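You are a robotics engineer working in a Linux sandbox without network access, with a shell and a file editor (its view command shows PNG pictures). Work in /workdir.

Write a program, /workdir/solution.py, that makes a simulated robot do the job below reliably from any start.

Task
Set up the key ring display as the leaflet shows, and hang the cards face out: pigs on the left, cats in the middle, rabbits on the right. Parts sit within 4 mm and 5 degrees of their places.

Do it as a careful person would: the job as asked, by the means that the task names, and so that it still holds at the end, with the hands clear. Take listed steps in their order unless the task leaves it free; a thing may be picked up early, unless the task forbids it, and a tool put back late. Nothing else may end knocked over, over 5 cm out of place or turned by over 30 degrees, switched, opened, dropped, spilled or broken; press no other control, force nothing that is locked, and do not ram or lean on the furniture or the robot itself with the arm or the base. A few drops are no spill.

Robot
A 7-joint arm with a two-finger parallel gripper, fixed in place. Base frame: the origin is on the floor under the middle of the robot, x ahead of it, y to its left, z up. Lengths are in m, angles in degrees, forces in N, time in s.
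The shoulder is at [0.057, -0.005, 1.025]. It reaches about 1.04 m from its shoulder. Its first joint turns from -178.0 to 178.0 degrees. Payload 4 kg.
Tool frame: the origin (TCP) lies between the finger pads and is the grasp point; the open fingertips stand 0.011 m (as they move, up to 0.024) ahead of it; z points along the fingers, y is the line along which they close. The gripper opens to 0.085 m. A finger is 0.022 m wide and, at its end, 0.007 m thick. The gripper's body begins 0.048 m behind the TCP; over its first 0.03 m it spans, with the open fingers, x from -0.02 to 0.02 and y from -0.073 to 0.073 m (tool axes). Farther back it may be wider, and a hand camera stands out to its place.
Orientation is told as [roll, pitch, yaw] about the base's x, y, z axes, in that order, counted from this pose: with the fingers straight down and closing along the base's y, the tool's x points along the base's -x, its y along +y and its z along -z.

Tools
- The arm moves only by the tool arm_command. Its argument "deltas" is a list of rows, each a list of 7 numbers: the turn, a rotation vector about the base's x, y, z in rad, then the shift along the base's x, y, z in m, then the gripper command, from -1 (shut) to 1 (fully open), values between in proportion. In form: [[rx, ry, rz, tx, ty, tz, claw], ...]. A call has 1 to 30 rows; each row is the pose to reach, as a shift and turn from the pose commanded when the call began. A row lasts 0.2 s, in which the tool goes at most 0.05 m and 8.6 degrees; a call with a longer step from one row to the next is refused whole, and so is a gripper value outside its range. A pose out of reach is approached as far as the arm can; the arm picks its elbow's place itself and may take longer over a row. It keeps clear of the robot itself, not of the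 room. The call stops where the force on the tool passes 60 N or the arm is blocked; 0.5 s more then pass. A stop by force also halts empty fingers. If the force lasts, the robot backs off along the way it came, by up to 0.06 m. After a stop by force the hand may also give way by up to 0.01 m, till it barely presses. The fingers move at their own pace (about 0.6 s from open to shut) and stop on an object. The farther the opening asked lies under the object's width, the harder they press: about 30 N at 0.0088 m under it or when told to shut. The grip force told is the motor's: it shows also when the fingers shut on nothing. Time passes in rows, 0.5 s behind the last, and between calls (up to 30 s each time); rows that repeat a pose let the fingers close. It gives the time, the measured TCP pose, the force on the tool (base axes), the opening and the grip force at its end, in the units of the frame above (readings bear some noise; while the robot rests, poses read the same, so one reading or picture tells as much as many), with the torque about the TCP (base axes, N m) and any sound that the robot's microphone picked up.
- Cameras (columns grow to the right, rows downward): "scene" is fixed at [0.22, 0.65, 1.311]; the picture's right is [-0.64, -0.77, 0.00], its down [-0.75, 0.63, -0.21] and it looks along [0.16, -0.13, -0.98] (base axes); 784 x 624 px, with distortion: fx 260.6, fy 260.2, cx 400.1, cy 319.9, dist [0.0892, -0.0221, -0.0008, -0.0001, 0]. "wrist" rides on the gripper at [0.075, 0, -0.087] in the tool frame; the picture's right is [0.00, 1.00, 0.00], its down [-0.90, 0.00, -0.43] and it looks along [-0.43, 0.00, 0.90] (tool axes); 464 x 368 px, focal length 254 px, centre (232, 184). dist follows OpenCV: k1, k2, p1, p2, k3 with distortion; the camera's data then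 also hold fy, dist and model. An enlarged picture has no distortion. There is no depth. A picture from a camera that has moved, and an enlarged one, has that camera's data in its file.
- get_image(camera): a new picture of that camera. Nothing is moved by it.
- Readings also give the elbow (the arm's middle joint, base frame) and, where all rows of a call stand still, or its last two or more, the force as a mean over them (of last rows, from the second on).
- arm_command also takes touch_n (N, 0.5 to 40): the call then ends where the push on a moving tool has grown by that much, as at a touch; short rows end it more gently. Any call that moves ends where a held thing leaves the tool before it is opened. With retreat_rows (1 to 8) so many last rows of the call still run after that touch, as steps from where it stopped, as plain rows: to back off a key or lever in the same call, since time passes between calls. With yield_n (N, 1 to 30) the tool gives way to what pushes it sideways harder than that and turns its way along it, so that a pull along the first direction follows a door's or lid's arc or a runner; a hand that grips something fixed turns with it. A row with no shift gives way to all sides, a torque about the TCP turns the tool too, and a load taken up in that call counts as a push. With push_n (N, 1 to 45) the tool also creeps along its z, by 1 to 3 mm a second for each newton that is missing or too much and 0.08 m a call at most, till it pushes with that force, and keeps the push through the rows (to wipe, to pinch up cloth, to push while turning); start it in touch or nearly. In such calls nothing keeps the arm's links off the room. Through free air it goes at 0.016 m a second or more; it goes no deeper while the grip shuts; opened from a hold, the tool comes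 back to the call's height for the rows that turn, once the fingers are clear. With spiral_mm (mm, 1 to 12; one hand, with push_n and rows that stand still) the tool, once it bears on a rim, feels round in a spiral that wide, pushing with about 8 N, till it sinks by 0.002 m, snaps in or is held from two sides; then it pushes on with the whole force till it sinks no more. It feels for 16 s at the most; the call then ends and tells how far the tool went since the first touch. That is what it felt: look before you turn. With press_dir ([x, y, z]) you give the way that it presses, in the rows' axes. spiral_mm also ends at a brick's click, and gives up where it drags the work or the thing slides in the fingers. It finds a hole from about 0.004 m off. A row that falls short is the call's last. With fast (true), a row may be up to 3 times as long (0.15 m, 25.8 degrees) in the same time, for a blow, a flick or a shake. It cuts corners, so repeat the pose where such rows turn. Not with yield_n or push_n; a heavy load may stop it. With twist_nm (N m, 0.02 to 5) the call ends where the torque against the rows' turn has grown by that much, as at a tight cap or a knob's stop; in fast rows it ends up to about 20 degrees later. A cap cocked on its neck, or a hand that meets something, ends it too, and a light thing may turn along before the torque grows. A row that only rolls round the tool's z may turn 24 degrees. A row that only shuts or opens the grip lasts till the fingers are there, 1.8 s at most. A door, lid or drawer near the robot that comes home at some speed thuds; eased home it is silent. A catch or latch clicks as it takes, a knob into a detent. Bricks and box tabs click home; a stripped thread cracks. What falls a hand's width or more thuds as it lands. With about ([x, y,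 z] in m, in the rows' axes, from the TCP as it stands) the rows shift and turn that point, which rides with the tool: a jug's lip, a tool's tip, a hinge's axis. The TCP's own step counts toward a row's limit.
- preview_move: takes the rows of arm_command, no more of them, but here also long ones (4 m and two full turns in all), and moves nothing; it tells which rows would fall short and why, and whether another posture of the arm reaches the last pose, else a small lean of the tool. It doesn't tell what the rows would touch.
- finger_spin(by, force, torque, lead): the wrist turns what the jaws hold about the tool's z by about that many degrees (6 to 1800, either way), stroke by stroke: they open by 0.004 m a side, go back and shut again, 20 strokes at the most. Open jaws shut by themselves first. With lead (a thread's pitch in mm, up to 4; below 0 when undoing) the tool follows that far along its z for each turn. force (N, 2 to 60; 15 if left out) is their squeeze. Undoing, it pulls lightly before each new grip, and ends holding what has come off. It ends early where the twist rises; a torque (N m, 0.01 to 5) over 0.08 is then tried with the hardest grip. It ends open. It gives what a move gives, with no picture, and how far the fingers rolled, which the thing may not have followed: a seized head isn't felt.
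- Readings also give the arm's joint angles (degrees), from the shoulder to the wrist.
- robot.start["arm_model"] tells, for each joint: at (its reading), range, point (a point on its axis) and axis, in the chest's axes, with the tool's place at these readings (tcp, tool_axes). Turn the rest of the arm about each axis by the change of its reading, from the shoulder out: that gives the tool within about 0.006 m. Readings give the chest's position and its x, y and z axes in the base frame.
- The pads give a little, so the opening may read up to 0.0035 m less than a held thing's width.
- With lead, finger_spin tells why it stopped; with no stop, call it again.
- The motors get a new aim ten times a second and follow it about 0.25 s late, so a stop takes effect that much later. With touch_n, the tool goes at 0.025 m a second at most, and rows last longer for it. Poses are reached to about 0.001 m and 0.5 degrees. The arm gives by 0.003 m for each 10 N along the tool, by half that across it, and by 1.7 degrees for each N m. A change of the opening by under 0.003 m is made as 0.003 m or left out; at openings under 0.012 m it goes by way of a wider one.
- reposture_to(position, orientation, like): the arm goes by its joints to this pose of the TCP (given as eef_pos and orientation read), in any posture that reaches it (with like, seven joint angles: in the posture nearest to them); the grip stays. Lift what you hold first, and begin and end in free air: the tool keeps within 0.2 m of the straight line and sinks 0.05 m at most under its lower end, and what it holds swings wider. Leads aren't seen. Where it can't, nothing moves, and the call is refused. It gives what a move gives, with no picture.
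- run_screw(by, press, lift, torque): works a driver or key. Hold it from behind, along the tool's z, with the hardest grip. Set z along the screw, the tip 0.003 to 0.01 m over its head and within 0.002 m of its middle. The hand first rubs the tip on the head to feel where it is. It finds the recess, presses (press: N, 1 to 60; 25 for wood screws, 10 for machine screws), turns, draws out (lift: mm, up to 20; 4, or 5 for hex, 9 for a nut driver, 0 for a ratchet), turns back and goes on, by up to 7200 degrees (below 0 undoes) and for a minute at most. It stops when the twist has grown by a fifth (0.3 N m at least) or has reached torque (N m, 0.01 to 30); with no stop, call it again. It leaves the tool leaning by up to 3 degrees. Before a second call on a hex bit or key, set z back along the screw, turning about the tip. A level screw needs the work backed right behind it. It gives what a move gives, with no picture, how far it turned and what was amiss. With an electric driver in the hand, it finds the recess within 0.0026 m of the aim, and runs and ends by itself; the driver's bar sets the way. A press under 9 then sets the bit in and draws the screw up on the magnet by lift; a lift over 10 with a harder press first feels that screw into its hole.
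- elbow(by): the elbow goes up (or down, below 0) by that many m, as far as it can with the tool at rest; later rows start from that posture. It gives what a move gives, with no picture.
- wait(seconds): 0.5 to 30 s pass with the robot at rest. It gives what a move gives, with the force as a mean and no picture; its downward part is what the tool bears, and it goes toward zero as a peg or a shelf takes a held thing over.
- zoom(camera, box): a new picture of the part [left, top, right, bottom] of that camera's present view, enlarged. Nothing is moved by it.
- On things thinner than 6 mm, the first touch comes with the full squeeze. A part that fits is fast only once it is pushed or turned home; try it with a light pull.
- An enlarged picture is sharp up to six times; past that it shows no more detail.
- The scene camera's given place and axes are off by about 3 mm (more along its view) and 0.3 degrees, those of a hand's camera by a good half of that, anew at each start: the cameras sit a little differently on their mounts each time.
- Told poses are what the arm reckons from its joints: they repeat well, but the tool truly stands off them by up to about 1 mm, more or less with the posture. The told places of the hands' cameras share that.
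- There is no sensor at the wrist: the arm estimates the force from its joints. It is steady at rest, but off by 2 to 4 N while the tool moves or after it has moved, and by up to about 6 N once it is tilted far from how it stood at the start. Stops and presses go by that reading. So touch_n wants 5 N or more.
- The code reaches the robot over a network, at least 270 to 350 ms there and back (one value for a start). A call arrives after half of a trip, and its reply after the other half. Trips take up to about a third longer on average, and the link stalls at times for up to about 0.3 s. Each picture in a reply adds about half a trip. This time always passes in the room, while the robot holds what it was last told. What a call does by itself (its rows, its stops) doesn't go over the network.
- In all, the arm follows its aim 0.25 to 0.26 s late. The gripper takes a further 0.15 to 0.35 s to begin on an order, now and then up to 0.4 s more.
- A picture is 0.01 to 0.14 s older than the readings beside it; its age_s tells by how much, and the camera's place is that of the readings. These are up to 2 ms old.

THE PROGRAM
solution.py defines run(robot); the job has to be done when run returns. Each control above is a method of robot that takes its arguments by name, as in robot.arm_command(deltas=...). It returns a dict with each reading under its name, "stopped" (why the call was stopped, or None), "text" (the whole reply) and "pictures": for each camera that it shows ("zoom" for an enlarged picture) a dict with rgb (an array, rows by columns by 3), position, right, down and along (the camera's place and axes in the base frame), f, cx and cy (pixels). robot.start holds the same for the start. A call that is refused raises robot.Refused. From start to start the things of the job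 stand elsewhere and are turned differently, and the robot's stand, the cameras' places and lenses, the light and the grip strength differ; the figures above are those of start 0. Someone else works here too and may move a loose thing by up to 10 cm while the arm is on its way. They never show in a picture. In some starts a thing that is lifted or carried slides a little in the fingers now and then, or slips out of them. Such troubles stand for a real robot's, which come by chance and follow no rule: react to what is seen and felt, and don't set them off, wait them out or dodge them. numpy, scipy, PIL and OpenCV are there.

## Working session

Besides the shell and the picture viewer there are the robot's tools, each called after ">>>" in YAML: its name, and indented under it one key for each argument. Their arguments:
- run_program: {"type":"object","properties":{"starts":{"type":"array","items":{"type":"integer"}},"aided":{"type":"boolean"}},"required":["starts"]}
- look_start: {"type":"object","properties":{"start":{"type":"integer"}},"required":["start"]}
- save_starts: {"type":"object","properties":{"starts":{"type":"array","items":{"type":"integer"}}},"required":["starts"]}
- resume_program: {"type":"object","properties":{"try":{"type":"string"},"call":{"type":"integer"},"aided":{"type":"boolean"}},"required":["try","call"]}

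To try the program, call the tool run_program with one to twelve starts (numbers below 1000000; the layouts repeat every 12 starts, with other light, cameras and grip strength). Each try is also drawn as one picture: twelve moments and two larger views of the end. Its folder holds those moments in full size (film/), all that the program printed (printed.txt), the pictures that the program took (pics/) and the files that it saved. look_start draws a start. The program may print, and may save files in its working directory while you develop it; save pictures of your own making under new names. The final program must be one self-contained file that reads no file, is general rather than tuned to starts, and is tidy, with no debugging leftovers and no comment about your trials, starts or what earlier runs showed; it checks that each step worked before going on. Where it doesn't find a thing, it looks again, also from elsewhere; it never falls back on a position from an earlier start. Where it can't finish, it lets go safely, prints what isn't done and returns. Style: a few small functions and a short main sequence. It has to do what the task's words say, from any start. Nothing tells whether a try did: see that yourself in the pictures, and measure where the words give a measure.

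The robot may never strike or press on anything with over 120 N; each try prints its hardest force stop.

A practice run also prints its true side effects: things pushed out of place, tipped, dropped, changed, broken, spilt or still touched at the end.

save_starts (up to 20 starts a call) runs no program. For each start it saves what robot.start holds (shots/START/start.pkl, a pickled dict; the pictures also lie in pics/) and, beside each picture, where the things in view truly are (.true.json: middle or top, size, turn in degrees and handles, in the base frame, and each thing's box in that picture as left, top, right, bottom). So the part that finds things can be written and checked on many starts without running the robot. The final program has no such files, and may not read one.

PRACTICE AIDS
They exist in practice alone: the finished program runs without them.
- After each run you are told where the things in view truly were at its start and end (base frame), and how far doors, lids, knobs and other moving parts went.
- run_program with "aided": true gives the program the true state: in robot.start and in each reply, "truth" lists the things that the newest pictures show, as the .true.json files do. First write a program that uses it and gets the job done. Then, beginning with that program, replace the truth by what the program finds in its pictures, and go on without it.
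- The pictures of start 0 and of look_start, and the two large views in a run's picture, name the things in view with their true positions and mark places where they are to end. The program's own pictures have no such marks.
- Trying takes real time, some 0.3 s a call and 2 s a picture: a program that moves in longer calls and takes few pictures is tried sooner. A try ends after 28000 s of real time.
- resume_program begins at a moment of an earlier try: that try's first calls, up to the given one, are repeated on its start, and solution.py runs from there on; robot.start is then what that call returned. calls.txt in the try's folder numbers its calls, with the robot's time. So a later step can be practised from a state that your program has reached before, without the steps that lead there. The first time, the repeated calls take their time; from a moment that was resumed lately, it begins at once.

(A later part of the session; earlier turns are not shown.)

```bash
cd /workdir && grep -v "fit#" runs/075_start64/log.txt | awk '$1>=1150 && $1<=1420' | cut -c1-220 | head -70; cat src/i_plan.py
```

```text
1151 2117s PEGS [-7.8 85] 85 [-9.9 85] 86 [-9.9 86] 85 [-7.8 170] 83 [-8.5 171] 81
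1151 2117s carry_out step16 peg
1151 2117s TROUBLE Trouble('a peg is not to be seen') ['carry_out', 'fe', 'fetch']
1152 2118s PEGS [-7.8 85] 85 [-9.9 85] 86 [-9.9 86] 85 [-7.8 170] 83 [-8.5 171] 81
1152 2118s look_over
1213 2203s recall 
1220 2229s examine peg[175 -82 5] x[-1 -0.3 0] z[-0.3 1 0] -> GONE ERR [-0.4 -0.2 0.4]
1220 2243s rummage 
1243 2276s missing ['peg'] undone [16, 17, 18, 19]
1251 2287s PEGS [-7.8 85] 85 [-9.9 85] 86 [-9.9 86] 85 [-7.8 170] 83 [-8.5 171] 81
1251 2287s carry_out step16 peg
1251 2287s TROUBLE Trouble('a peg is not to be seen') ['carry_out', 'fe', 'fetch']
1252 2288s PEGS [-7.8 85] 85 [-9.9 85] 86 [-9.9 86] 85 [-7.8 170] 83 [-8.5 171] 81
1252 2288s look_over
1301 2358s recall 
1306 2384s examine peg[176 -82 7] x[-1 -0.2 0] z[-0.2 1 0.2] -> peg[176 -84 7] x[-0.9 -0.3 0] z[-0.3 0.9 0.2] ERR [0.4 -2.4 2.2]
1306 2384s missing [] undone [16, 17, 18, 19]
1312 2394s PEGS [-7.8 85] 85 [-9.9 85] 86 [-9.9 86] 85 [-7.8 170] 83 [-8.5 171] 81
1312 2394s carry_out step16 peg
1312 2399s pick peg[176 -84 7] x[-0.9 -0.3 0] z[-0.3 0.9 0.2] grip8@[0 2 14] z[0 -0.9 -0.5] x[0 0.5 -0.9] 
1317 2409s free step16 peg[60 42 187] x[1 0 0] z[0 -1 0.2]
1317 2409s shove peg[174 -83 7] x[-0.9 -0.3 0] z[-0.3 0.9 0.1]
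1329 2437s examine peg[169 -12 7] x[-0.9 -0.3 0] z[-0.3 0.9 0.1] -> GONE ERR [-5.2 67 2]
1329 2437s TROUBLE Trouble('the peg has gone astray') ['carry_out', 'fe', 'fetch', 'free', 'shove']
1330 2439s PEGS [-7.8 86] 85 [-9.9 85] 86 [-10.6 86] 86 [-7.8 170] 83 [-8.5 171] 81
1330 2439s look_over
1385 2508s recall 
1390 2556s examine peg[101 44 48] x[-0.3 1 -0.1] z[0.8 0.2 -0.5] -> GONE ERR [40.3 3.9 -54]
1390 2579s rummage 
1414 2634s missing ['peg'] undone [16, 17, 18, 19]
# ---------------------------------------------------------------- places

@dataclass(eq=False)
class Place:
    """A pose for a part: the way out of it, how deep the part is in, the mouths (holder, point) it goes into, how it
    sags once let go, and how far it may drop. As drawn, it is told in the axes of its base, and a holder is the place
    of an earlier part."""
    kind: Kind
    pose: np.ndarray
    out: np.ndarray = field(default_factory=Z.copy)
    depth: float = 0.0
    mouths: list = field(default_factory=list)
    base: Kind = PLINTH
    drawn: "Place" = None
    risk: float = 0.0
    sag: np.ndarray = field(default_factory=EYE.copy)
    drop: float = 0.0

    @property
    def rest(self):
        return self.pose @ self.sag

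    def points(self):
        return np.array([origin(holder.pose @ shift(point)) for holder, point in self.mouths])

    def way(self, *gaps):
        """Poses of the part when it is out of the mouth by these gaps."""
        return shift((self.depth + np.array(gaps))[:, None] * self.out) @ self.pose

    def turned_like(self, T):
        """Of the poses that are the same as this one, the nearest to T."""
        poses = self.pose @ self.kind.same
        return poses[apart(poses, T)[1].argmin()]

    def has(self, thing, roughly=False):
        distance, angle = (8 * MM, 15) if roughly or self.kind in CARDS else (5 * MM, 9)
        off, askew = apart(self.rest @ self.kind.same, thing.pose)
        return thing.kind is self.kind and ((off < distance) & (askew < angle + 7.5 * (len(self.kind.same) > 1))).any()


def sagging(out=0.0, aside=0.0):
    """How a peg lies in its hole: the lower the more mm it is out, and so many degrees aside."""
    return at(y=-0.4, z=-13) @ turn(X, 6 + 1.35 * out + (out / 3.6) ** 7) @ turn(Y, aside) @ at(z=13 + out)


def leaflet_steps():
    """The parts' places on the plinth in the leaflet's order; a mouth names the step that set its holder."""
    steps = [Place(PLINTH, EYE)]
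    posts = [Place(POST, at(s * 110, 12.5, 102) @ turn(Z, 90 + 90 * s), Z, 24 * MM, [(steps[0], (s * 110, 12.5, 15))])
             for s in (-1, 1)]
    grooves = [(post, (s * 103, 12.5, 213)) for s, post in zip((-1, 1), posts)]
    panels = [Place(PANEL, at(0, 12.5, foot + 42), Z, (213 - foot) * MM, grooves) for foot in (15, 99)]
    steps += [*posts, *panels, Place(HEADER, at(0, 12.5, 209), Z, 30 * MM, grooves)]
    steps += [Place(FINIAL, at(s * 114.5, 12.5, 225.8), Z, 8.2 * MM, [(post, (s * 114.5, 12.5, 213))])
              for s, post in zip((-1, 1), posts)]
    for panel, height in zip(panels, (85, 169)):
        holes = at(np.array(COLUMNS), 5, height) @ turn(X, 78)
        pegs = [Place(PEG, hole @ at(z=13), hole[:3, 2], 12 * MM, [(panel, origin(hole) / MM)], sag=sagging()) for hole in holes]
        tips = [peg.rest @ at(z=25) @ turn(X, -4.7) for peg in pegs]
        steps += pegs + [Place(kind, shift(origin(tip @ at(z=-21))) @ turn(X, 3) @ at(z=-26.3), tip[:3, 2], 22.8 * MM,
                               [(peg, origin(tip) / MM)], sag=at(z=-1)) for kind, peg, tip in zip(CARDS, pegs, tips)]
    return steps


def slots(kind):
    """The places for a kind of part in its holder. A board is hard to get back in, or else stands there on end."""
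    holder, poses, depth = SLOTS[kind]
    top = origin(holder.shape.boxes[0])[2] * 2
    return [Place(kind, T, Z, depth * MM, [(Place(holder, EYE), (origin(T) * [1, 1, 0] + top * Z) / MM)], holder,
                  risk=0.3 if holder is not RACK else 3 if T[2, 2] > 0.9 else 1.5) for T in poses]


SPOTS = products(at(x=np.arange(-400, 401, 25)), at(y=np.arange(-130, 131, 26)))
SPARE_SPOTS = np.concatenate([at(488, np.arange(-100, 231, 26), -9), products(at(x=[-375, -275, 275, 375]), at(y=[210, 225], z=-9))])
STEPS = leaflet_steps()
FIRST_CARDS = [step for step in STEPS if step.kind in CARDS][:len(CARDS)]
STORES = [place for kind in SLOTS for place in slots(kind)]


def located(bench, drawn):
    """A drawn place as its base now stands, moved to where its mouths have been seen."""
    base = level(bench.one(drawn.base).pose)
    place = replace(drawn, pose=base @ drawn.pose, out=base[:3, :3] @ drawn.out, mouths=[], drawn=drawn)
    holders = [bench.placed.get(earlier) if earlier.mouths else bench.one(earlier.kind) for earlier, _ in drawn.mouths]
    if holders and None not in holders:
        points = np.array([point for _, point in drawn.mouths]) * MM
        place.mouths = [(holder, origin(inv(earlier.rest) @ shift(point)))
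                        for holder, (earlier, _), point in zip(holders, drawn.mouths, points)]
        seen, points = place.points(), apply(base, points)
        twist = turn(Z, heading(seen[-1] - seen[0]) - heading(points[-1] - points[0]))
        place.pose = shift(seen.mean(0)) @ twist @ shift(-points.mean(0)) @ place.pose
    return place


def places_for(bench, kind, drawn):
    return [located(bench, place) for place in drawn if place.kind is kind and bench.all(place.base)]


def place_of(bench, thing):
    """Where a thing is, and how it comes out of there."""
    for place in places_for(bench, thing.kind, STEPS[1:] + STORES):
        sunk = (origin(thing.pose) - origin(place.pose)) @ place.out
        if -0.01 < sunk < place.depth and any(Place(thing.kind, shift(sunk * place.out) @ place.pose @ T).has(thing, True)
                                              for T in thing.kind.alike):
            upright = thing.pose[:3, :3] @ np.round(place.out @ thing.pose[:3, :3])
            return replace(place, pose=thing.pose, out=upright if place.out[2] > 0.9 else place.out, depth=place.depth - sunk)
    lifts = np.arange(25) * 0.01
    clear = clearance(shift(lifts[:, None] * Z)[:, None] @ thing.boxes, bench.boxes(thing)) > -3 * MM
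    return Place(thing.kind, thing.pose, depth=lifts[clear.argmax()])


def topples(kind, T):
    """Whether a thing that is let go on the board at this pose falls over: a card that leans back sinks onto its back."""
    return kind in CARDS and -0.9 < T[2, 1] < -0.2


def landing(kind, T, share=1.0):
    """Where a thing that is let go on the board comes to lie, or is after that share of its way there."""
    if not topples(kind, T):
        return T
    foot = T @ at(z=-38 * np.sign(T[2, 2]))
    return nudged(foot, share * step_between(foot, facing(np.cross(Z, T[:3, 0]), T[:3, 0], origin(foot)))) @ inv(foot) @ T


def rests(bench, thing, shunned=NO_BOXES):
    """Free places where a thing can be put down for a while: in its holder, on the board, or else beside the board."""
    shunned = np.concatenate([shunned, [shift(origin(tool)) @ box(40, 40, (-100, 0)) for tool in bench.failures[-2:]] or NO_BOXES])
    kind, others = thing.kind, np.concatenate([bench.boxes(thing), shunned])
    places = [place for place in places_for(bench, kind, STORES * (kind not in CARDS))
              if clearance(place.pose @ kind.shape.boxes[None],
                           np.concatenate([bench.boxes(thing, place.mouths[0][0]), shunned]))[0] > 4 * MM]
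    spots = bench.frame @ np.concatenate([SPOTS, SPARE_SPOTS])
    for (lie, risk), yaw in itertools.product(RESTING[kind], range(0, 360, 90)):
        lie = shift(-Z * lowest(kind.shape, lie)) @ turn(Z, yaw) @ lie
        bodies = (spots @ landing(kind, lie))[:, None] @ kind.shape.boxes
        on_board, on_bench = (within(bench.frame @ area, apply(bodies[:, 0], CORNERS)).all(1)
                              for area in (box(870, 320, 2000), box(1064, (-160, 290), 2000)))
        room = clearance(bodies, others, 0.06) * (on_board | on_bench & (clearance(bodies, bench.ground()[:1]) > 6 * MM))
        worth = room + (room > 0.012) + on_board / 2 - 0.1 * np.abs(norm((origin(spots) - SHOULDER)[:, :2], axis=1) - 0.5)
        worth += 0.3 * np.minimum(origin(inv(bench.frame) @ spots)[:, 1] + 0.08, 0)
        places += [Place(kind, spots[k] @ lie, risk=risk + 3 * ~on_board[k]) for k in [worth.argmax()] if room[k] > 0.012]
    return places


# ---------------------------------------------------------------- grips

PLAY = 7 * MM
REGRIP = 1.0


@dataclass(eq=False)
class Grip:
    """A tool pose in a part's axes, the part's width between the fingers, and how poor a hold that is."""
    pose: np.ndarray
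    width: float
    flaw: float


def grips(kind, width, closing, pinches, bite, flaw=0.0, lever=0.0, step=15, past=None):
    """Grips across a part from all round the closing axis, with the fingertips bite mm past each pinch point, or
    with their leading corner past mm behind the part's xz plane. A pinch far off the middle is poorer by lever."""
    across = facing(np.roll(closing, 1), np.roll(closing, 2)) @ HALF_TURNS[[0] if len(kind.same) > 1 else [0, 3]]
    found = []
    for pinch, way in itertools.product(pinches, products(turn(closing, np.arange(0.0, 360, step)), across)):
        T = at(*pinch) @ way @ shift(Z * (bite * MM - fingertip(width * MM)))
        if past is not None:
            T = at(y=np.sign(way[1, 2] + 1e-6) * (past - 11 * abs(way[1, 0]))) @ T
        found.append(T)
    room = clearance(np.array(found)[:, None] @ hand_boxes(width * MM)[4:], kind.shape.boxes)
    return [Grip(T, width * MM, flaw + lever * norm(origin(T @ shift(Z * 0.012)))) for T, free in zip(found, room) if free > 0]


def along(axis, values, base=(0, 0, 0)):
    return [np.array(base) + axis * value for value in values]


def card_grips(kind):
    return (grips(kind, 46, X, along(Z, (-22, -8, 6, 20)), 0, 0.8, 5, past=1.4)
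            + grips(kind, 46, X, along(Z, (-22, -8, 6, 20)), 0, 0.3, 5, past=4.5)
            + grips(kind, 46, X, along(Z, (-20, -5, 10, 22)), 0, 0.0, 5, past=8)
            + grips(kind, 76, Z, along(X, (-8, 8)), 0, 2.0, past=1.4) + grips(kind, 76, Z, along(X, (-8, 8)), 0, 1.5, past=5)
            + grips(kind, 2.3, Y, along(X, (-12, 0, 12), 28 * Z), 4, 1.0, step=30))


def peg_grips():
    """From its end; or from its side, with the fingertips or just a corner of each, or else lengthwise."""
    return ([grip for grip in grips(PEG, 8, Y, along(Z, [17]), 1) if abs(grip.pose[2, 2]) > 0.4]
            + [replace(grip, flaw=1 + 4 * abs(grip.pose[2, 2])) for grip in grips(PEG, 8, X, along(Z, (0, 14)), 0, past=3.3)]
            + grips(PEG, 50, Z, along(X, (-8, 0, 8)), 3.5, 6, step=360))


GRIPS = {
    POST: (grips(POST, 30, Y, along(Z, (-90, -45, 0, 25, 50, 75, 95)), 8, 0, 12)
           + grips(POST, 30, X, along(Z, (-90, 0, 50, 95)), 8, 1, 12)),
    PANEL: (grips(PANEL, 15, Y, along(X, range(-60, 61, 15), 28 * Z), 6, 0, 12, step=10)
            + grips(PANEL, 15, Y, itertools.product((-84, 84), [0], (-22, 22)), 6, 1.5, 12)
            + grips(PANEL, 84, Z, along(X, range(-60, 61, 30)), 0, 4, 12, past=5)),
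    HEADER: (grips(HEADER, 15, Y, [(x, 0, z) for x in range(-75, 76, 25) for z in (-12, 12)], 6, 0, 12)
             + grips(HEADER, 52, Z, along(X, range(-90, 91, 30)), 0, 0.5, 12, past=6)
             + grips(HEADER, 52, Z, along(X, range(-60, 61, 30)), 0, 1.5, 12, past=2.5)),
    FINIAL: (grips(FINIAL, 21.2, Y, [(0, 0, 0)], 6) + grips(FINIAL, 21.2, Y, [(0, 0, 3)], 6.5, 0.4)
             + grips(FINIAL, 21.2, Y, along(Z, (-3, -6)), 5, 2) + grips(FINIAL, 35.2, Z, along(X, (-5, 0, 5), -3.4 * Z), 7, 4, step=360)),
    PEG: peg_grips(),
    **{kind: card_grips(kind) for kind in CARDS}}
PATS = [grip for grip in grips(CARDS[0], 20, X, [23 * Z], 0, past=1.2) if grip.pose[1, 2] > 0.6]
# How a part may be put down on the board, and how risky that is.
RESTING = {POST: [(turn(Y, -90), 0), (EYE, 0.3)], FINIAL: [(FINIAL.lies[1], 1.5)], PEG: [(FRONT, 1.5)],
           PANEL: [(EYE, 1)], HEADER: [(EYE, 0.3), (turn(Y, 90), 1), (turn(Y, -90), 1)],
           **{kind: list(zip(turn(X, np.array([104, -90, -18, -162])), (0.5, 0, 0.3, 0.5))) for kind in CARDS}}


@dataclass
class Handling:
    """How many mm under its width a thing is gripped and past its seat it is pressed, by how many mm the empty hand
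    draws back and the thing is lifted out, and how far a look may correct its pose in the fingers (degrees about, and
    mm along: the way across the line of sight, the fingers' closing line, and the line of sight) as long as so large
    a share of its outline is borne out; and how often it is offered to a mouth with one grip."""
    squeeze: float = 9
    press: float = 3
    back: float = 70
    lift: float = 40
    doubt: tuple = (0.3, 0.4, 0.3, 1, 0.4, 1)
    share: float = 0.78
    tries: int = 6


HANDLING = {PLINTH: Handling(), POST: Handling(),
            **dict.fromkeys((PANEL, HEADER), Handling(doubt=(0.3, 0.5, 0.3, 0.5, 0.4, 1), share=0.88, tries=3)),
            FINIAL: Handling(6, 2.5, doubt=(0.1, 0.05, 0.1, 0.8, 0.3, 0.15), share=0.59),
            PEG: Handling(doubt=(0.3, 0.4, 0.3, 0.8, 0.3, 0.15)),
            **{kind: Handling(5, 0.3, 45, 26, (3, 0.4, 3, 1, 0.4, 1), 0.85, 2) for kind in CARDS}}


def hand_way(place, tools):
    """For tool poses at a place: those with the empty hand drawn back, and those with the part lifted out."""
    handling = HANDLING[place.kind]
    back = tools[:, None] @ at(z=-handling.back * np.array([0, 0.2, 0.5, 1]))
    return back, place.way(0.01, handling.lift * MM) @ inv(place.pose) @ tools[:, None]


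@dataclass
class Options:
    """For each grip, its tool poses at a place; for each of those, the arm's postures and their costs (inf: not possible)."""
    tools: np.ndarray
    joints: np.ndarray
    costs: np.ndarray

    def best(self, near=None, with_rests=False):
        """For each grip the least cost, and its tool pose and posture. Swinging from the postures near costs too, but
        less than a regrip where there are rests, lest a thing be put back for ever to spare the swing."""
        swings = 0 if near is None else swing(self.joints, np.reshape(near, (-1, 1, 1, 7)))
        costs = self.costs + (0.9 * REGRIP * np.tanh(swings / REGRIP) if with_rests else swings)
        pick = np.arange(len(costs)), *np.unravel_index(costs.reshape(len(costs), -1).argmin(1), costs.shape[1:])
        return costs[pick], self.tools[pick[:2]], self.joints[pick]


def hand_costs(bench, thing, place, tools, widths, placing):
    """How near the hand comes to other things with these tool poses at a place, as a cost (inf: it doesn't fit)."""
    sunk = min(clearance(place.pose @ place.kind.shape.boxes[None], bench.ground())[0], 0) - place.drop
    ground, others = np.concatenate([shift(Z * sunk) @ bench.ground(), bench.frame @ WALLS, STAND]), bench.boxes(thing)
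    fall = landing(place.kind, place.pose, np.linspace([0], [1], 7)) if placing and topples(place.kind, place.pose) else NO_BOXES
    around, cost = np.concatenate([others, products(fall, place.kind.shape.boxes)]), np.zeros(len(tools))
    for width in np.unique(widths):
        these = np.flatnonzero(widths == width)
        back, lifted = hand_way(place, tools[these])
        for poses, opening, boxes, least in ((back[:, :1], width, ground, -1.2 * MM), (back, width + PLAY, around, 0.8 * MM),
                                             (lifted, width, others, 2 * MM), (back[:, :1], width + PLAY, ground, -1.2 * MM)):
            left = np.isfinite(cost[these])
            bodies = poses[left][:, :, None] @ hand_boxes(opening)
            room = clearance(bodies.reshape(-1, poses.shape[1] * bodies.shape[2], 4, 4), boxes, 6 * MM)
            cost[these[left]] += np.where(room < least, np.inf, (6 * MM - room) * (80 if boxes is ground else 150))
    return cost


def blocked(bench, thing, place):
    """Whether a loose thing lies in the way to a place in the display."""
    bodies = products(place.way(0.01, -place.depth / 2, -place.depth), place.kind.shape.boxes)
    return place.drawn in STEPS and clearance(bodies[None], bench.boxes(thing, *bench.placed.values()))[0] < MM


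def options(bench, camera, thing, place, choices, placing):
    """The ways of using each grip at a place. At the end of the reach a board may be taken with a lean of the
    hand, which it follows as the fingers close."""
    leans = np.array([0.0, -8, 8] if place.kind in (PANEL, HEADER) and not placing else [0.0])
    tools = products(place.pose, place.kind.same)[None, :, None] @ np.array([grip.pose for grip in choices])[:, None, None]
    tools = (tools @ at(z=10) @ turn(X, leans) @ at(z=-10)).reshape(-1, 4, 4)
    widths, cost = np.repeat([[grip.width, grip.flaw / 2] for grip in choices], len(tools) // len(choices), 0).T
    cost += np.resize((10 if place.mouths else 2) * (leans != 0), len(cost))
    possible = (norm(origin(tools @ shift(-HAND * Z)) - SHOULDER, axis=1) < 0.731) & (tools[:, 2, 2] < 0.1)
    these = np.flatnonzero(possible & (not placing or not blocked(bench, thing, place)))
    cost[these] += hand_costs(bench, thing, place, tools[these], widths[these], placing)
    these = these[np.isfinite(cost[these])]
    for failure in bench.failures * bool(len(these)):
        distance, angle = apart(tools[these], failure)
        cost[these] += 1.5 * (distance < 0.015) * (angle < 18)
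    joints, strain = np.zeros((len(tools), 2 * len(SWIVELS), 7)), np.full((len(tools), 2 * len(SWIVELS)), np.inf)
    if len(these):
        ends = np.concatenate([way[:, [-1, 0]] for way in hand_way(place, tools[these])], 1)
        joints[these], strain[these] = efforts(ends, bench.obstacles(thing))
    if placing and place.mouths:
        screens = bench.boxes(thing, part="screens")
        for k in np.flatnonzero(np.isfinite(strain).any(1)):
            cost[k] += blindness(camera, place, tools[k], widths[k], screens)
    return Options(*(table.reshape(len(choices), -1, *table.shape[1:]) for table in (tools, joints, cost[:, None] + strain)))


def blindness(camera, place, tool, width, screens):
    """How poorly the camera will see the mouths of a place, and the end of the part that goes in."""
    mouths = place.points()
    lifted = place.way(0.015)[0] @ inv(place.pose) @ tool
    eye, ends = origin(lifted @ camera.lens), mouths + 0.015 * place.out
    slant = np.degrees(np.arccos(unit(eye - mouths) @ place.out))
    outside = (np.abs(camera.pixels(lifted, mouths) - camera.size / 2) > camera.size / 2 - 15).any(1)
    covered = hidden(eye, ends, lifted @ hand_screens(width)) | hidden(eye, mouths + 2 * MM * place.out, screens)
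    return (2 * outside + covered + 0.04 * np.maximum(np.abs(slant - 45) - 15, 0)).mean()


def stages(bench, camera, thing, goals, between):
    """The cost of going on from each place (the goals first); and for each grip that of going on with it, the
    arm's posture at the next place, and whether that is a goal."""
    def best_at(place):
        return options(bench, camera, thing, place, GRIPS[thing.kind], True).best()[::2]

    arriving, postures = map(np.array, zip(*[best_at(place) for place in goals + between]))
    leaving = np.array([best_at(Place(thing.kind, landing(thing.kind, place.pose)))[0] if topples(thing.kind, place.pose) else costs
                        for place, costs in zip(goals + between, arriving)])
    risks = np.array([place.risk for place in goals + between])
    further = risks + np.repeat([0, np.inf], [len(goals), len(between)])
    for _ in range(3):
        onward = (arriving + further[:, None]).min(0)
        further[len(goals):] = (risks + REGRIP + (leaving + onward).min(1))[len(goals):]
    onward = arriving + further[:, None]
    best = onward.argmin(0)
    return further, onward.min(0), postures[best, np.arange(len(best))], best < len(goals)


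# ---------------------------------------------------------------- shoves

def random_shoves(thing, count):
    """Ways of the shut fingertips down behind a thing, along the bench and up again, and the shifts of the thing."""
    ways, middle = unit(rng.normal(size=(count, 3)) * [1, 1, 0]), origin(thing.pose)
    tools = facing(rng.normal(size=(count, 3)) * [0.5, 0.5, 0] - Z, rng.normal(size=(count, 3))) @ shift(-Z * fingertip(0))
    tips, corners = apply(tools @ box(22, 15, fingertip(0) / MM + np.array([-7, 0])), CORNERS), thing.corners - middle
    behind = (tips @ ways[..., None]).max((1, 2)) - (corners @ ways.T).min(0) + rng.uniform(-10, 8, count) * MM
    heights = corners[:, 2].min() + np.ptp(corners[:, 2]) * rng.uniform(0, 1, count) ** 2 - tips[..., 2].min(1)
    tools = shift(middle - behind[:, None] * ways + heights[:, None] * Z + rng.normal(size=(count, 3)) * [3, 3, 1] * MM) @ tools
    moves = shift(ways[:, None] * rng.uniform(0.03, 0.08, (count, 1, 1)) * np.linspace([0], [1], 7))
    pushes, back = moves @ tools[:, None], at(z=np.array([-50, -25, -10]))
    return np.concatenate([pushes[:, :1] @ back, pushes, pushes[:, -1:] @ back[::-1]], 1), moves


def best_shove(bench, thing, shunned, count=4000):
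    """Of many ways to push a thing into the open, the worth of the best (-inf: none will do) and its four tool poses."""
    def room(poses, boxes, obstacles, most=0.01):
        return clearance((poses[:, :, None] @ boxes).reshape(len(poses), -1, 4, 4), obstacles, most)

    (paths, moves), hand, others = random_shoves(thing, count), hand_boxes(0), bench.boxes(thing)
    ends, bite = origin(moves[:, -1] @ thing.pose), -room(paths[:, 6:7], hand[:2], thing.boxes)
    possible = ((bite > MM) & (room(paths[:, :4], hand, thing.boxes) > 2.5 * MM)
                & (room(paths[:, 3:4], hand, bench.ground()) > -0.5 * MM) & (room(paths, hand, others) > 1.2 * MM)
                & (room(moves, thing.boxes, others) > min(clearance(thing.boxes[None], others)[0], 0.01) - 2 * MM)
                & within(bench.frame @ box(1000, (-130, 300), 2000), ends))
    if not possible.any():
        return -np.inf, None
    paths, moves, ends, bite = (table[possible] for table in (paths, moves, ends, bite))
    berth = room(paths, hand, all_boxes([part for part in bench.placed.values() if part.kind is not PLINTH]))
    worth = room(moves[:, -1:], thing.boxes, others, 0.05) + 3 * room(moves[:, -1:], thing.boxes, shunned, 0.015)
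    worth += 4 * np.minimum(bite, 5 * MM) + np.where(berth > 3 * MM, 2 * berth, -np.inf)
    worth -= 0.2 * norm(ends - origin(bench.frame @ at(y=-40)), axis=1) + 2 * origin(paths[:, 3] @ at(z=24))[:, 2]
    worth -= sum(0.03 * (apart(paths[:, 3], failure)[0] < 0.015) for failure in bench.failures)
    worth -= 0.01 * efforts(paths[:, [0, 3, -4, -1]], bench.obstacles(thing))[1].min(1)
    return worth.max(), paths[worth.argmax(), [0, 3, -4, -1]]
```

```bash
cd /workdir && cat src/k_handle.py src/l_job.py; awk '$1>=1312 && $1<=1330' runs/075_start64/moves.txt | cut -c1-200
```

```text
# ---------------------------------------------------------------- handling

GOOD_ENOUGH = 5.0
LIGHT_SQUEEZE = 2.2 * MM
LOOSE = 2 * MM
DROP = 3.5 * MM
MISSES = np.array([0, -1.3, 1.3, -0.5, -2.6, 2.6]) * MM


class Handler:
    """Picks things up and puts them in their places."""

    def __init__(self, eyes):
        self.eyes, self.arm, self.camera, self.bench = eyes, eyes.arm, eyes.camera, eyes.bench
        self.width, self.flaw, self.misses = OPEN, 0, {}

    def plan_pick(self, things, goals):
        """The thing, grip, tool pose and posture with which one of the things gets to a goal best, and whether it
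        gets there in one go; or None."""
        best = (np.inf, None)
        for with_rests in (False, True):
            for thing in things:
                ways = options(self.bench, self.camera, thing, place_of(self.bench, thing), GRIPS[thing.kind], False)
                if ways.costs.min() < best[0]:
                    between = rests(self.bench, thing) if with_rests else []
                    _, onward, postures, direct = stages(self.bench, self.camera, thing, goals, between)
                    costs, tools, joints = ways.best(postures, with_rests)
                    k = (costs + onward).argmin()
                    plan = thing, GRIPS[thing.kind][k], tools[k], joints[k], direct[k]
                    best = min(best, (costs[k] + onward[k], plan), key=itemgetter(0))
            if best[0] < GOOD_ENOUGH:
                break
        return best[1]

    def plan_put(self, goals, rests_only):
        """The best place to go on to with the held thing as it sits in the fingers, and the tool pose there."""
        thing, grip = self.arm.held, Grip(inv(self.arm.hold), self.width, 0)
        for with_rests in (False, True):
            between = rests(self.bench, thing) if with_rests else []
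            ways = [options(self.bench, self.camera, thing, replace(place, drop=DROP), [grip], True) for place in goals + between]
            costs, tools, _ = zip(*[way.best(self.arm.joints, with_rests) for way in ways])
            costs = np.ravel(costs) + np.minimum(stages(self.bench, self.camera, thing, goals, between)[0], 50)
            costs[:len(goals)] += np.inf if rests_only else 0
            if costs.min() < GOOD_ENOUGH:
                break
        if np.isinf(costs.min()):
            raise Trouble(f"there is no place for the {thing.kind.shape.name} as it is held")
        return (goals + between)[costs.argmin()], tools[costs.argmin()][0]

    def pick(self, thing, grip, tool, posture):
        """Take a thing and lift it out. Nothing is taken where a close look shows that the grip won't do."""
        arm, bench = self.arm, self.bench
        (back,), (lifted,) = hand_way(place_of(bench, thing), tool[None])
        arm.fingers(grip.width + PLAY)
        arm.travel(back[-1], bench.obstacles(), [tool, lifted[-1]], posture)
        relative, views = inv(thing.pose) @ tool, []
        for mm in (0.7, 0.5) if self.eyes.check_store(thing) else (3, 1):
            moved = self.eyes.sight(thing, views, mm)
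            place, planned, tool = place_of(bench, thing), tool, thing.pose @ relative
            if moved > 8 * MM or np.isinf(hand_costs(bench, thing, place, tool[None], [grip.width], False)[0]):
                bench.failures.append(planned)
                return
            tool = shift(-Z * min(self.misses.get(thing, 0), 3) * 0.6 * MM) @ tool
            arm.go(tool @ at(z=-28))
        if grip.width + PLAY > OPEN:
            tool = self.scoop(thing.pose, grip.width, tool)
        if not (arm.feel(tool, tool[:3, 2], 4 * MM) or apart(arm.tool, tool)[0] < 3 * MM) or not self.grasp(thing, grip):
            self.misses[thing] = self.misses.get(thing, 0) + 1
            self.withdraw(thing.kind)
            raise Trouble(f"the {thing.kind.shape.name} could not be taken")
        if arm.line(shift(place.out * (place.depth + HANDLING[thing.kind].lift * MM)) @ arm.tool, 8 * MM):
            raise Trouble(f"the {thing.kind.shape.name} did not come out")
        self.eyes.check_hold()

    def scoop(self, T, width, tool):
        """Get the fingers round a board at T that is nearly as wide as they open: lean the hand so that one finger
        goes down first, push the board flush with it, and let the other down. Gives the tool pose for the grip then."""
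        inward, up = T[:3, 2] * np.copysign(1, T[2, 2]), T[:3, 1] * -np.sign(T[:3, 1] @ tool[:3, 2])
        edge = facing(up, np.cross(inward, up), origin(T) - inward * width / 2)
        poses = [edge @ at(y=over, z=height) @ turn(X, lean) @ inv(edge) @ tool
                 for over, height, lean in ((-3, 20, 7), (-3, 7, 7), (2.5, 7, 7), (4, 7, 0), (4.3, 0, 0))]
        self.arm.go(poses[0])
        self.arm.follow(np.concatenate([straight(A, B, 2 * MM, 1) for A, B in zip(poses, poses[1:])]), touch_n=10)
        return poses[-1]

    def grasp(self, thing, grip):
        """Close the fingers on a thing. Gives whether they hold it."""
        self.width, self.flaw = grip.width, grip.flaw
        self.arm.fingers(grip.width - HANDLING[thing.kind].squeeze * MM)
        if -4 * MM < self.arm.width - grip.width < 2.5 * MM and self.arm.reply["gripper_force"] > 2:
            seen = inv(self.arm.tool) @ Place(thing.kind, thing.pose).turned_like(self.arm.tool @ inv(grip.pose))
            thing.pose = self.arm.tool @ nudged(inv(grip.pose), step_between(inv(grip.pose), seen) * [0, 1, 0, 1, 0, 1])
            self.arm.gripped = self.arm.width
            self.arm.take(thing)
        return self.arm.held is thing

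    def withdraw(self, kind, *first):
        """Go on through any poses given, let go, and draw the hand back, all without a pause."""
        arm, last = self.arm, first[-1] if first else self.arm.tool
        poses = np.array([*first, last, last, last, *straight(last, last @ at(z=-HANDLING[kind].back), 8 * MM)])
        arm.held = None
        arm.rows(step_between(arm.tool, poses), np.where(np.arange(len(poses)) > len(first), self.width + PLAY, arm.asked))

    def tool_at(self, place, gap):
        """The tool pose with which the held thing is out of the mouth of a place by gap."""
        return shift((place.depth + gap) * place.out) @ place.turned_like(self.arm.tool @ self.arm.hold) @ inv(self.arm.hold)

    def short_of(self, place):
        """How far the held thing still has to go into a place."""
        return (origin(self.arm.tool @ self.arm.hold) - origin(place.pose)) @ place.out

    def lower(self, place, aside):
        """Bring the held thing into a place, feeling its way. Gives whether it got there, or so deep into a socket that
        it will sink there by itself."""
        legs = [(-5 * MM, MM)] * (place.depth > 0.012) + [(4 * MM - place.depth, 4 * MM)] * (not 0 < place.depth <= 0.012)
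        legs += [(-place.depth - HANDLING[place.kind].press * MM, MM)]
        all(self.arm.feel(shift(aside) @ self.tool_at(place, gap), -place.out, 1.2 * pace) for gap, pace in legs)
        deep = place.depth - 0.011 if place.out[2] > 0.9 else 0
        return self.short_of(place) < (max(min(0.45 * place.depth, 5 * MM), deep) if place.mouths else 0.01)

    def slide(self, place, aside):
        """Let the held panel down its grooves, with a light grip that keeps it from jamming. Gives whether it got so
        near its seat that it will sink there by itself."""
        entered = self.arm.feel(shift(aside) @ self.tool_at(place, -14 * MM), -place.out, 1.8 * MM)
        if self.eyes.check_hold() < 3 * MM and entered:
            self.arm.fingers(self.width - 3 * MM)
            self.arm.feel(shift(aside) @ self.tool_at(place, -place.depth - 3 * MM), -place.out, 3 * MM, 9)
        return self.short_of(place) < 0.02

    def leant_on(self, place, stood):
        """How far the display has been pushed back from where a place stood. It gives way before the arm feels it."""
        self.eyes.follow_place(place)
        FITLOG(None, 'push left %.1f yield %.1f' % (self.short_of(place) / MM, (stood - origin(place.pose)) @ place.out / MM), *[0] * 5)
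        return (stood - origin(place.pose)) @ place.out

    def on_rim(self, place, stood):
        """Whether the held peg has stayed out of its hole."""
        return self.leant_on(place, stood) > 1.1 * MM or self.short_of(place) > 9.2 * MM

    def thread(self, place, aside):
        """Start the held card on its peg, and bring it on if neither gives way. Gives whether it got there."""
        followed = replace(place)
        self.eyes.follow_place(followed)
        self.arm.line(shift(aside) @ self.tool_at(place, -5 * MM), 1.5 * MM, touch_n=12)
        return (self.leant_on(followed, origin(followed.pose)) < 2 * MM and self.eyes.check_hold() < 3 * MM
                and self.lower(place, aside))

    def wiggle(self, place):
        """Circle with the held peg against the rim of its hole, widest the way that the camera judges worst."""
        closing, share = self.arm.tool[:3, 1], np.linspace([0], [1], 17)[1:]
        circles = 2.4 * np.sin(4 * np.pi * share) * unit(np.cross(closing, place.out)) + np.cos(4 * np.pi * share) * closing
        self.arm.follow(shift(np.sin(np.pi * share) ** 0.5 * circles * MM) @ self.arm.tool)

    def push(self, place, aside):
        """Start the held peg in its hole; one that is held well, with a light grip that lets it turn into line.
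        Gives whether it has gone in."""
        started = shift(aside) @ self.tool_at(place, -4 * MM)
        if not self.flaw:
            self.arm.fingers(self.width - LIGHT_SQUEEZE)
        self.eyes.follow_place(place)
        stood = origin(place.pose)
        self.arm.line(started, 2 * MM, touch_n=12)
        if self.on_rim(place, stood):
            self.wiggle(place)
            return not self.on_rim(place, stood)
        return True

    def way_home(self, place, tool, left):
        """Tool poses that push a peg on by what is left of its way, and a little more."""
        return straight(tool, shift(-(left + MM) * place.out) @ tool, 2.5 * MM)

    def reseat(self, step):
        """Take a peg that has worked loose by its tip, raise that into line with the hole, and push it home again."""
        arm, peg, place = self.arm, self.bench.placed[step], located(self.bench, step)
        costs, tools, _ = options(self.bench, self.camera, peg, place, GRIPS[PEG], True).best()
        if np.isinf(costs.min()):
            raise Trouble("a loose peg can't be reached")
        self.width, relative = GRIPS[PEG][costs.argmin()].width, inv(place.pose) @ tools[costs.argmin()]
        arm.fingers(self.width + PLAY)
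        arm.travel(place.pose @ relative @ at(z=-40), self.eyes.obstacles(), [place.pose @ relative])
        self.eyes.follow_place(place)
        if (out := self.eyes.gauge(peg, place)) is None:
            return
        arm.go(shift(origin(peg.pose @ at(z=25)) - origin(place.pose @ at(z=25))) @ place.pose @ relative, 8 * MM)
        arm.fingers(self.width - LIGHT_SQUEEZE)
        in_line = place.pose @ at(y=-1, z=out / MM) @ relative
        self.withdraw(PEG, *straight(arm.tool, in_line, 2.5 * MM), *self.way_home(place, in_line, out))
        peg.pose = place.rest

    def firm_pegs(self):
        """Push home the pegs that two looks show to be well out, the worst first: one that has just been seen so,
        and those under cards, which creep out while the display is leant on. Gives whether there were any."""
        placed = self.bench.placed
        suspects = [step for step in placed if step.kind is PEG and apart(placed[step].pose, located(self.bench, step).rest)[0] > LOOSE]
        first = self.eyes.looseness(suspects + [step.mouths[0][0] for step in placed if step.kind in CARDS])
        second = self.eyes.looseness([step for step in first if first[step] > LOOSE])
        loose = [step for step in second if first[step] + second[step] > 2 * LOOSE]
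        for step in sorted(loose, key=lambda step: -first[step] - second[step]):
            self.reseat(step)
        return bool(loose)

    def pat(self, step):
        """Turn a card square on its peg, with a fingertip on either side of the peg."""
        arm, card, place = self.arm, self.bench.placed[step], located(self.bench, step)
        costs, tools, _ = options(self.bench, self.camera, card, place, PATS, False).best()
        if np.isfinite(costs.min()):
            relative = inv(place.pose) @ tools[costs.argmin()]
            arm.fingers(PATS[0].width)
            arm.travel(place.pose @ relative @ at(z=-40), self.eyes.obstacles(), [place.pose @ relative])
            self.eyes.twists([step])
            tool = pose(place.pose[:3, :3], origin(card.pose @ at(z=26.3)) - 26.3 * MM * place.pose[:3, 2]) @ relative
            arm.follow(np.concatenate([straight(arm.tool, tool, 4 * MM), [tool, tool], straight(tool, tool @ at(z=-40), 8 * MM)]))

    def square_cards(self):
        """Turn the cards that hang askew to the front, and look at them again."""
        steps = [step for step in STEPS if step.kind in CARDS]
        for _ in range(3):
            if steps:
                self.eyes.face_display()
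                steps = [step for step, twist in self.eyes.twists(steps).items() if twist > 3]
            for step in steps:
                self.pat(step)

    def insert(self, place, miss):
        """Try to bring the held thing into a place and let it go there, aiming so far to the side that the camera
        judges worst. Gives whether it went in."""
        aside = miss * unit(np.cross(self.arm.tool[:3, 1], place.out) + 0.25 * rng.normal(size=3))
        aside -= (aside @ place.out) * place.out
        if place.mouths:
            self.arm.go(shift(aside) @ self.tool_at(place, 9 * MM))
            self.eyes.check_hold()
            self.arm.go(shift(aside) @ self.tool_at(place, 4 * MM))
        firm, pushed = self.arm.asked, place.kind is PEG and place.drawn in STEPS
        enter = {PEG: self.push, PANEL: self.slide, **dict.fromkeys(CARDS, self.thread)} if place.drawn in STEPS else {}
        if enter.get(place.kind, self.lower)(place, aside):
            self.withdraw(place.kind, *self.way_home(place, self.arm.tool, self.short_of(place)) if pushed else [])
        elif self.arm.asked != firm:
            self.arm.fingers(firm)
        return not self.arm.held

    def put(self, place, tool):
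        """Set the held thing into a place. It stays in the hand where it has slid so that the way has to be planned anew."""
        arm, thing, hold = self.arm, self.arm.held, self.arm.hold
        (back,), (lifted,) = hand_way(place, tool[None])
        arm.travel(lifted[-1], self.eyes.obstacles(), [tool, back[-1]])
        if self.eyes.check_hold() > 4 * MM:
            return
        for miss in MISSES[:HANDLING[thing.kind].tries if place.mouths else 1]:
            self.eyes.check_mouths(place)
            if self.insert(place, miss):
                break
            arm.line(self.tool_at(place, HANDLING[thing.kind].lift * MM), 5 * MM)
            if thing.kind in MARKS and apart(arm.hold, hold)[1] > 7:
                raise Trouble(f"the {thing.kind.shape.name} has turned in the fingers")
        else:
            raise Trouble(f"the {thing.kind.shape.name} did not go in")
        self.eyes.check_seat(thing, place)

    @contextmanager
    def trying(self, tool):
        """Note the tool pose of a step that fails, so that another one is preferred from then on."""
        try:
            yield
        except Trouble as trouble:
            self.bench.failures += [tool] * (not isinstance(trouble, Slipped))
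            raise

    def bring(self, things, goals, to_last_rest=False):
        """Take one of the things to one of the goals, by way of rests if need be, or only to where it can go on from
        in one go. A doubtful thing does not go into the display. Gives the thing, or None if none can be gripped."""
        arm = self.arm
        for turn_number in range(14):
            if arm.held:
                things = [arm.held]
                place, tool = self.plan_put(goals, to_last_rest or arm.held.doubtful and goals[0].drawn in STEPS)
                with self.trying(tool):
                    self.put(place, tool)
                if place in goals and not arm.held:
                    return things[0]
                continue
            for thing in things:
                if thing.doubtful:
                    self.eyes.read(thing)
            plan = self.plan_pick(things, goals)
            if not plan:
                return None
            thing, grip, tool, posture, direct = plan
            if direct and to_last_rest:
                return thing
            with self.trying(tool):
                self.pick(thing, grip, tool, posture)
            self.bench.failures += [tool] * (turn_number > 4)
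        raise Trouble(f"the {things[0].kind.shape.name} does not get to its place")

    def park(self, thing, shunned=NO_BOXES):
        """Put a thing out of the way. Gives whether that could be done."""
        places = rests(self.bench, thing, shunned)
        return bool(places and self.bring([thing], places))

    def set_down(self, thing):
        """Lower the held thing onto the freest spot of the board, however it sits in the fingers, and let go."""
        arm, bench = self.arm, self.bench
        tools = products(bench.frame @ SPOTS[::2], SPINS[::3], facing(-Z, X))
        tools = shift(Z * (bench.frame[2, 3] - apply(tools[0] @ arm.boxes(), CORNERS)[..., 2].min())) @ tools
        worth = clearance(tools[:, None] @ arm.boxes(), bench.boxes(thing), 0.06) - 0.02 * efforts(tools[:, None])[1].min(1)
        worth -= 0.1 * norm(origin(tools) - origin(bench.frame), axis=1)
        for tool in tools[np.argsort(-worth)[:8]]:
            if arm.reach(shift(0.05 * Z) @ tool, self.eyes.obstacles(), [tool]):
                arm.feel(shift(-0.03 * Z) @ tool, -Z, 3 * MM)
                self.withdraw(thing.kind)
                bench.things.remove(thing)
                return

    def shove(self, thing, shunned=NO_BOXES):
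        """Push a thing into the open with the shut fingertips. Gives whether there is a way."""
        arm, (worth, way) = self.arm, max((best_shove(self.bench, thing, shunned) for _ in range(6)), key=itemgetter(0))
        if np.isinf(worth) or place_of(self.bench, thing).mouths:
            return False
        above, first, last, away = way
        arm.fingers(0)
        arm.travel(above, self.bench.obstacles(), way[1:])
        with self.trying(first):
            arm.feel(first, first[:3, 2], 3 * MM, 5)
            arm.feel(shift(origin(last) - origin(first)) @ arm.tool, unit(origin(last) - origin(first)), 4 * MM, 10)
            thing.pose = shift((origin(arm.tool) - origin(first)) * [1, 1, 0]) @ thing.pose
            arm.line(arm.tool @ inv(last) @ away, 10 * MM)
            if not self.eyes.examine(thing):
                raise Trouble(f"the {thing.kind.shape.name} has gone astray")
        return True

    def free(self, things, goal):
        """Move away a loose neighbour that keeps the hand from these things or from their goal, or else shove one of them."""
        bench, bodies = self.bench, np.concatenate([all_boxes(things), goal.pose @ goal.kind.shape.boxes])
        zones = shift(np.array([origin(thing.pose) for thing in (*things, goal)])) @ box(160, 160, 400)
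        others = [other for other in bench.loose(GRIPS) if other not in things and clearance(other.boxes[None], zones)[0] < 0]
        others.sort(key=lambda other: clearance(other.boxes[None], bodies, 0.1)[0])
        everything, bench.things = bench.things, [thing for thing in bench.things if thing not in others]
        culprits = others if others and self.plan_pick(things, [goal]) else []
        bench.things = everything
        nearest = sorted(things, key=lambda thing: apart(thing.pose, goal.pose)[0])
        if not (any(self.park(other, zones) for other in culprits) or any(map(self.shove, culprits + nearest))):
            raise Trouble(f"the {things[0].kind.shape.name} can't be reached")

    def fetch(self, things, step, to_last_rest=False):
        """Bring one of the things to a step's place, and clear the way if need be. Gives that thing."""
        for _ in range(6):
            things, goal = [thing for thing in things if thing in self.bench.things], located(self.bench, step)
            if not things:
                raise Trouble(f"a {step.kind.shape.name} is not to be seen")
            if brought := self.bring(things, [goal], to_last_rest):
                return brought
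            self.free(things, goal)
        raise Trouble(f"the {step.kind.shape.name} can't be reached")

    def lay_out_cards(self):
        """Turn the stray cards so that each can be hung in one go: once cards hang, work on the bench loosens their pegs."""
        for step in FIRST_CARDS:
            for card in self.bench.loose([step.kind]):
                if not place_of(self.bench, card).mouths:
                    self.fetch([card], step, to_last_rest=True)

    def carry_out(self, step):
        """Do one step of the leaflet."""
        if step is FIRST_CARDS[0]:
            self.lay_out_cards()
        self.bench.placed[step] = self.fetch(self.bench.loose([step.kind]), step)


# ---------------------------------------------------------------- setting the plinth

WALL = 29.3 * MM
WALL_GRIPS = products(at(np.array([-110, 110]), 42.8), facing(-Z, X), HALF_TURNS[::3], shift(-Z * fingertip(WALL)))


def plinth_goal(bench):
    """Between the holders, facing the robot, where the hand gets at the display from the front and from above."""
    return bench.frame @ at(0, origin(inv(bench.frame) @ shift(SHOULDER))[1] / MM + 545, 15)


def drag_ways(bench, count=600):
    """Ways to slide the plinth to its goal, the best first: four poses each, and the loose things that are in the way."""
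    plinth = bench.one(PLINTH)
    start = level(plinth.pose)
    whole = step_between(start, plinth_goal(bench)) * [0, 0, 1, 1, 1, 0]
    knots = whole * np.sort(np.append(rng.uniform(0, 1, (count, 2)), [[0, 1]] * count, 1))[..., None]
    knots[:, 1:3] += rng.normal(size=(count, 2, 6)) * rng.uniform(0, 1, (count, 1, 1)) * [0, 0, 0.5, 0.06, 0.08, 0]
    ways = nudged(start, np.linspace(knots[:, :-1], knots[:, 1:], 20, axis=2).reshape(count, -1, 6))
    bodies, others = ways @ PLINTH.shape.boxes[0], [thing for thing in bench.things if thing is not plinth]
    room = np.array([clearance(bodies, thing.boxes) for thing in others]).T
    hit = room < np.array([min(0.012, clearance(bodies[:1, :1], thing.boxes)[0] - MM) for thing in others])
    cost = np.abs(np.diff(knots, axis=1)).sum(1) @ [0, 0, 0.3, 1, 1, 0] + 8 * (0.03 - np.maximum(room, 0.012)).sum(1)
    cost += hit @ [1 if thing.kind in GRIPS else 100 for thing in others]
    overhang = np.abs(origin(inv(bench.frame) @ ways)[..., 1])
    cost += 100 * (overhang.max(1) > np.maximum(overhang[:, 0] + MM, 0.14))
    return [(nudged(start, knots[k]), list(itertools.compress(others, hit[k]))) for k in np.argsort(cost) if cost[k] < 100]


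def drag_plan(bench):
    """The best way for the plinth that the arm can follow: its poses, the grip, and what has to be cleared away first."""
    for knots, in_the_way in drag_ways(bench):
        way = np.concatenate([knots[:1]] + [straight(A, B, 8 * MM, 3) for A, B in zip(knots, knots[1:])])
        tools = way[None, ::3] @ WALL_GRIPS[:, None]
        room = clearance((tools[:, :, None] @ hand_boxes(WALL + 0.012)).reshape(len(tools), -1, 4, 4),
                         bench.boxes(bench.one(PLINTH), *in_the_way))
        cost = efforts(tools)[1].min(1) + np.where(room > 4 * MM, 30 * (0.03 - room), np.inf)
        if cost.min() < 3:
            return way, WALL_GRIPS[cost.argmin()], in_the_way
    raise Trouble("there is no way for the plinth")


def drag(hands, way, grip):
    """Slide the plinth along a way by the back wall of one of its sockets."""
    arm, eyes, plinth = hands.arm, hands.eyes, hands.bench.one(PLINTH)
    arm.fingers(WALL + 0.012)
    arm.travel(way[0] @ grip @ at(z=-70), eyes.obstacles(), way[::6] @ grip)
    eyes.sight(plinth, [], 3)
    if apart(plinth.pose, way[0])[0] > 8 * MM:
        return
    tools = level(plinth.pose) @ inv(way[0]) @ way @ grip
    arm.go(tools[0] @ at(z=-25))
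    hands.width = WALL + 5 * MM
    if arm.feel(tools[0], -Z, 4 * MM) and hands.grasp(plinth, Grip(grip, WALL, 0)):
        arm.follow(tools[1:], touch_n=20)
    hands.withdraw(PLINTH)
    eyes.inspect(plinth, 8)


def set_plinth(hands):
    """Slide the bare plinth to where the display is to stand."""
    bench = hands.bench
    for _ in range(8):
        distance, angle = apart(level(bench.one(PLINTH).pose), plinth_goal(bench))
        if distance < 0.012 and angle < 4:
            return
        way, grip, in_the_way = drag_plan(bench)
        zone = np.concatenate([way[::4] @ box(310, 145, 60), [way[-1] @ box(340, (-100, 90), 60)]])
        if not in_the_way:
            drag(hands, way, grip)
        elif not any(clear_away(thing, zone) for clear_away in (hands.park, hands.shove) for thing in in_the_way):
            raise Trouble("the plinth's way can't be cleared")
    raise Trouble("the plinth does not get to its place")


# ---------------------------------------------------------------- the job

def back_off(hands):
    """After a trouble: take the hand into free air, put down what it holds, and forget what has been lost."""
    arm, bench = hands.arm, hands.bench
    for put_down in (hands.park, hands.set_down, hands.set_down):
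        with suppress(Trouble, arm.robot.Refused):
            bench.things = [thing for thing in bench.things if not thing.lost]
            if (outside := arm.clear_of(arm.tool, hands.eyes.obstacles())) is not arm.tool:
                arm.line(outside, 4 * MM, touch_n=15)
            if arm.held:
                put_down(arm.held)


def undone(bench):
    return [step for step in STEPS if step not in bench.placed]


def run(robot):
    hands = Handler(Lookout(Arm(robot)))
    for _ in range(25):
        try:
            hands.eyes.look_over()
            if not hands.firm_pegs() and not undone(hands.bench):
                hands.square_cards()
                print("The display is set up.")
                return
            if len(hands.bench.placed) == 1:
                set_plinth(hands)
            for step in undone(hands.bench):
                hands.carry_out(step)
                hands.firm_pegs()
        except (Trouble, robot.Refused) as trouble:
            print("Trouble:", trouble)
            back_off(hands)
    print("Not done:", ", ".join(step.kind.shape.name for step in undone(hands.bench)))
1313 arm 4 dt10.0 [0. 0. 0.] [316.9 390.8 913.5] [51.   3.5 11.5] q [   8   33  -25  122  -73   38 -134] F [ 0.4 -1.5 -0.7] w14.8 
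1314 rep 0 dt8.2  [209.5 347.7 846. ] [ -26.5  -18.1 -133.9] q [ 36  38 -14 106 -23  56  10] F [-1.  -0.7  0.7] w14.8 
1315 rep 0 dt8.3  [340.6 309.5 868.5] [-30.5  16.6  49. ] q [ 66  42   0  90  26  74 155] F [ 1.3 -0.2 -0.3] w14.8 
1316 arm 4 dt1.6 [  8.   22.9 -31.6] [348.9 332.  836.5] [-30.6  16.6  48.9] q [ 66  48   0  86  26  73 154] F [ 0.5  0.4 -1.8] w14.8 
1318 arm 4 dt7.3 [0. 0. 0.] [348.9 331.8 836.7] [-30.5  16.5  48.9] q [ 66  48   0  86  26  73 154] F [ 0.5  0.5 -1.5] w0.0 
1319 arm 4 dt1.7 [-19.3 -28.   21.1] [328.8 304.3 858.4] [-30.5  16.5  49. ] q [ 66  42  -1  93  26  72 153] F [ 1.   0.  -3.3] w0.0 
1320 rep 0 dt10.4  [305.5 257.4 821.7] [  22.1   -2.3 -111.2] q [ 66  29   1 125  42  34 -32] F [ 4.4  0.  -0.1] w0.0 
1321 arm 17 dt4.2 [ 17.1  -8.9 -46.2] [322.5 247.9 775.7] [  21.6   -2.4 -111.8] q [ 66  36   6 127  49  25 -39] F [1.9 0.4 0.2] w0.0 
1322 arm 18 dt4.4 [46.4 53.7  0. ] [368.4 302.  776.7] [  21.6   -2.5 -111.8] q [ 60  40   0 113  43  33 -28] F [-3.2 -1.6  2.3] w0.0 
1323 arm 5 dt1.8 [-16.3   8.7  46.4] [353.3 310.9 822.4] [  21.6   -2.3 -111.7] q [ 60  35  -4 112  38  40 -25] F [ 1.1  0.7 -2.6] w0.0 
1324 rep 0 dt7.7  [399.9 306.4 843.6] [  9.2  11.8 -57.8] q [ 32  30  -2 112 -21  30 104] F [ 0.4 -0.7 -0.5] w0.0 
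1326 rep 0 dt2.7  [431.8 286.6 827.7] [  6.4  19.9 -66.7] q [ 10  37 -22 109 -13  29  97] F [-1.9  0.3  1.9] w0.0 
1327 rep 0 dt2.2  [455.2 277.3 840.6] [ -1.   38.8 -85.8] q [-16  48 -42 110 -20  27  98] F [ 0.8  0.1 -2.4] w0.0 
1328 rep 0 dt1.3  [422.  272.2 826. ] [-10.8  39.9 -91. ] q [-17  51 -42 110 -20  31  98] F [ 1.7 -1.4 -0.7] w0.0 
```

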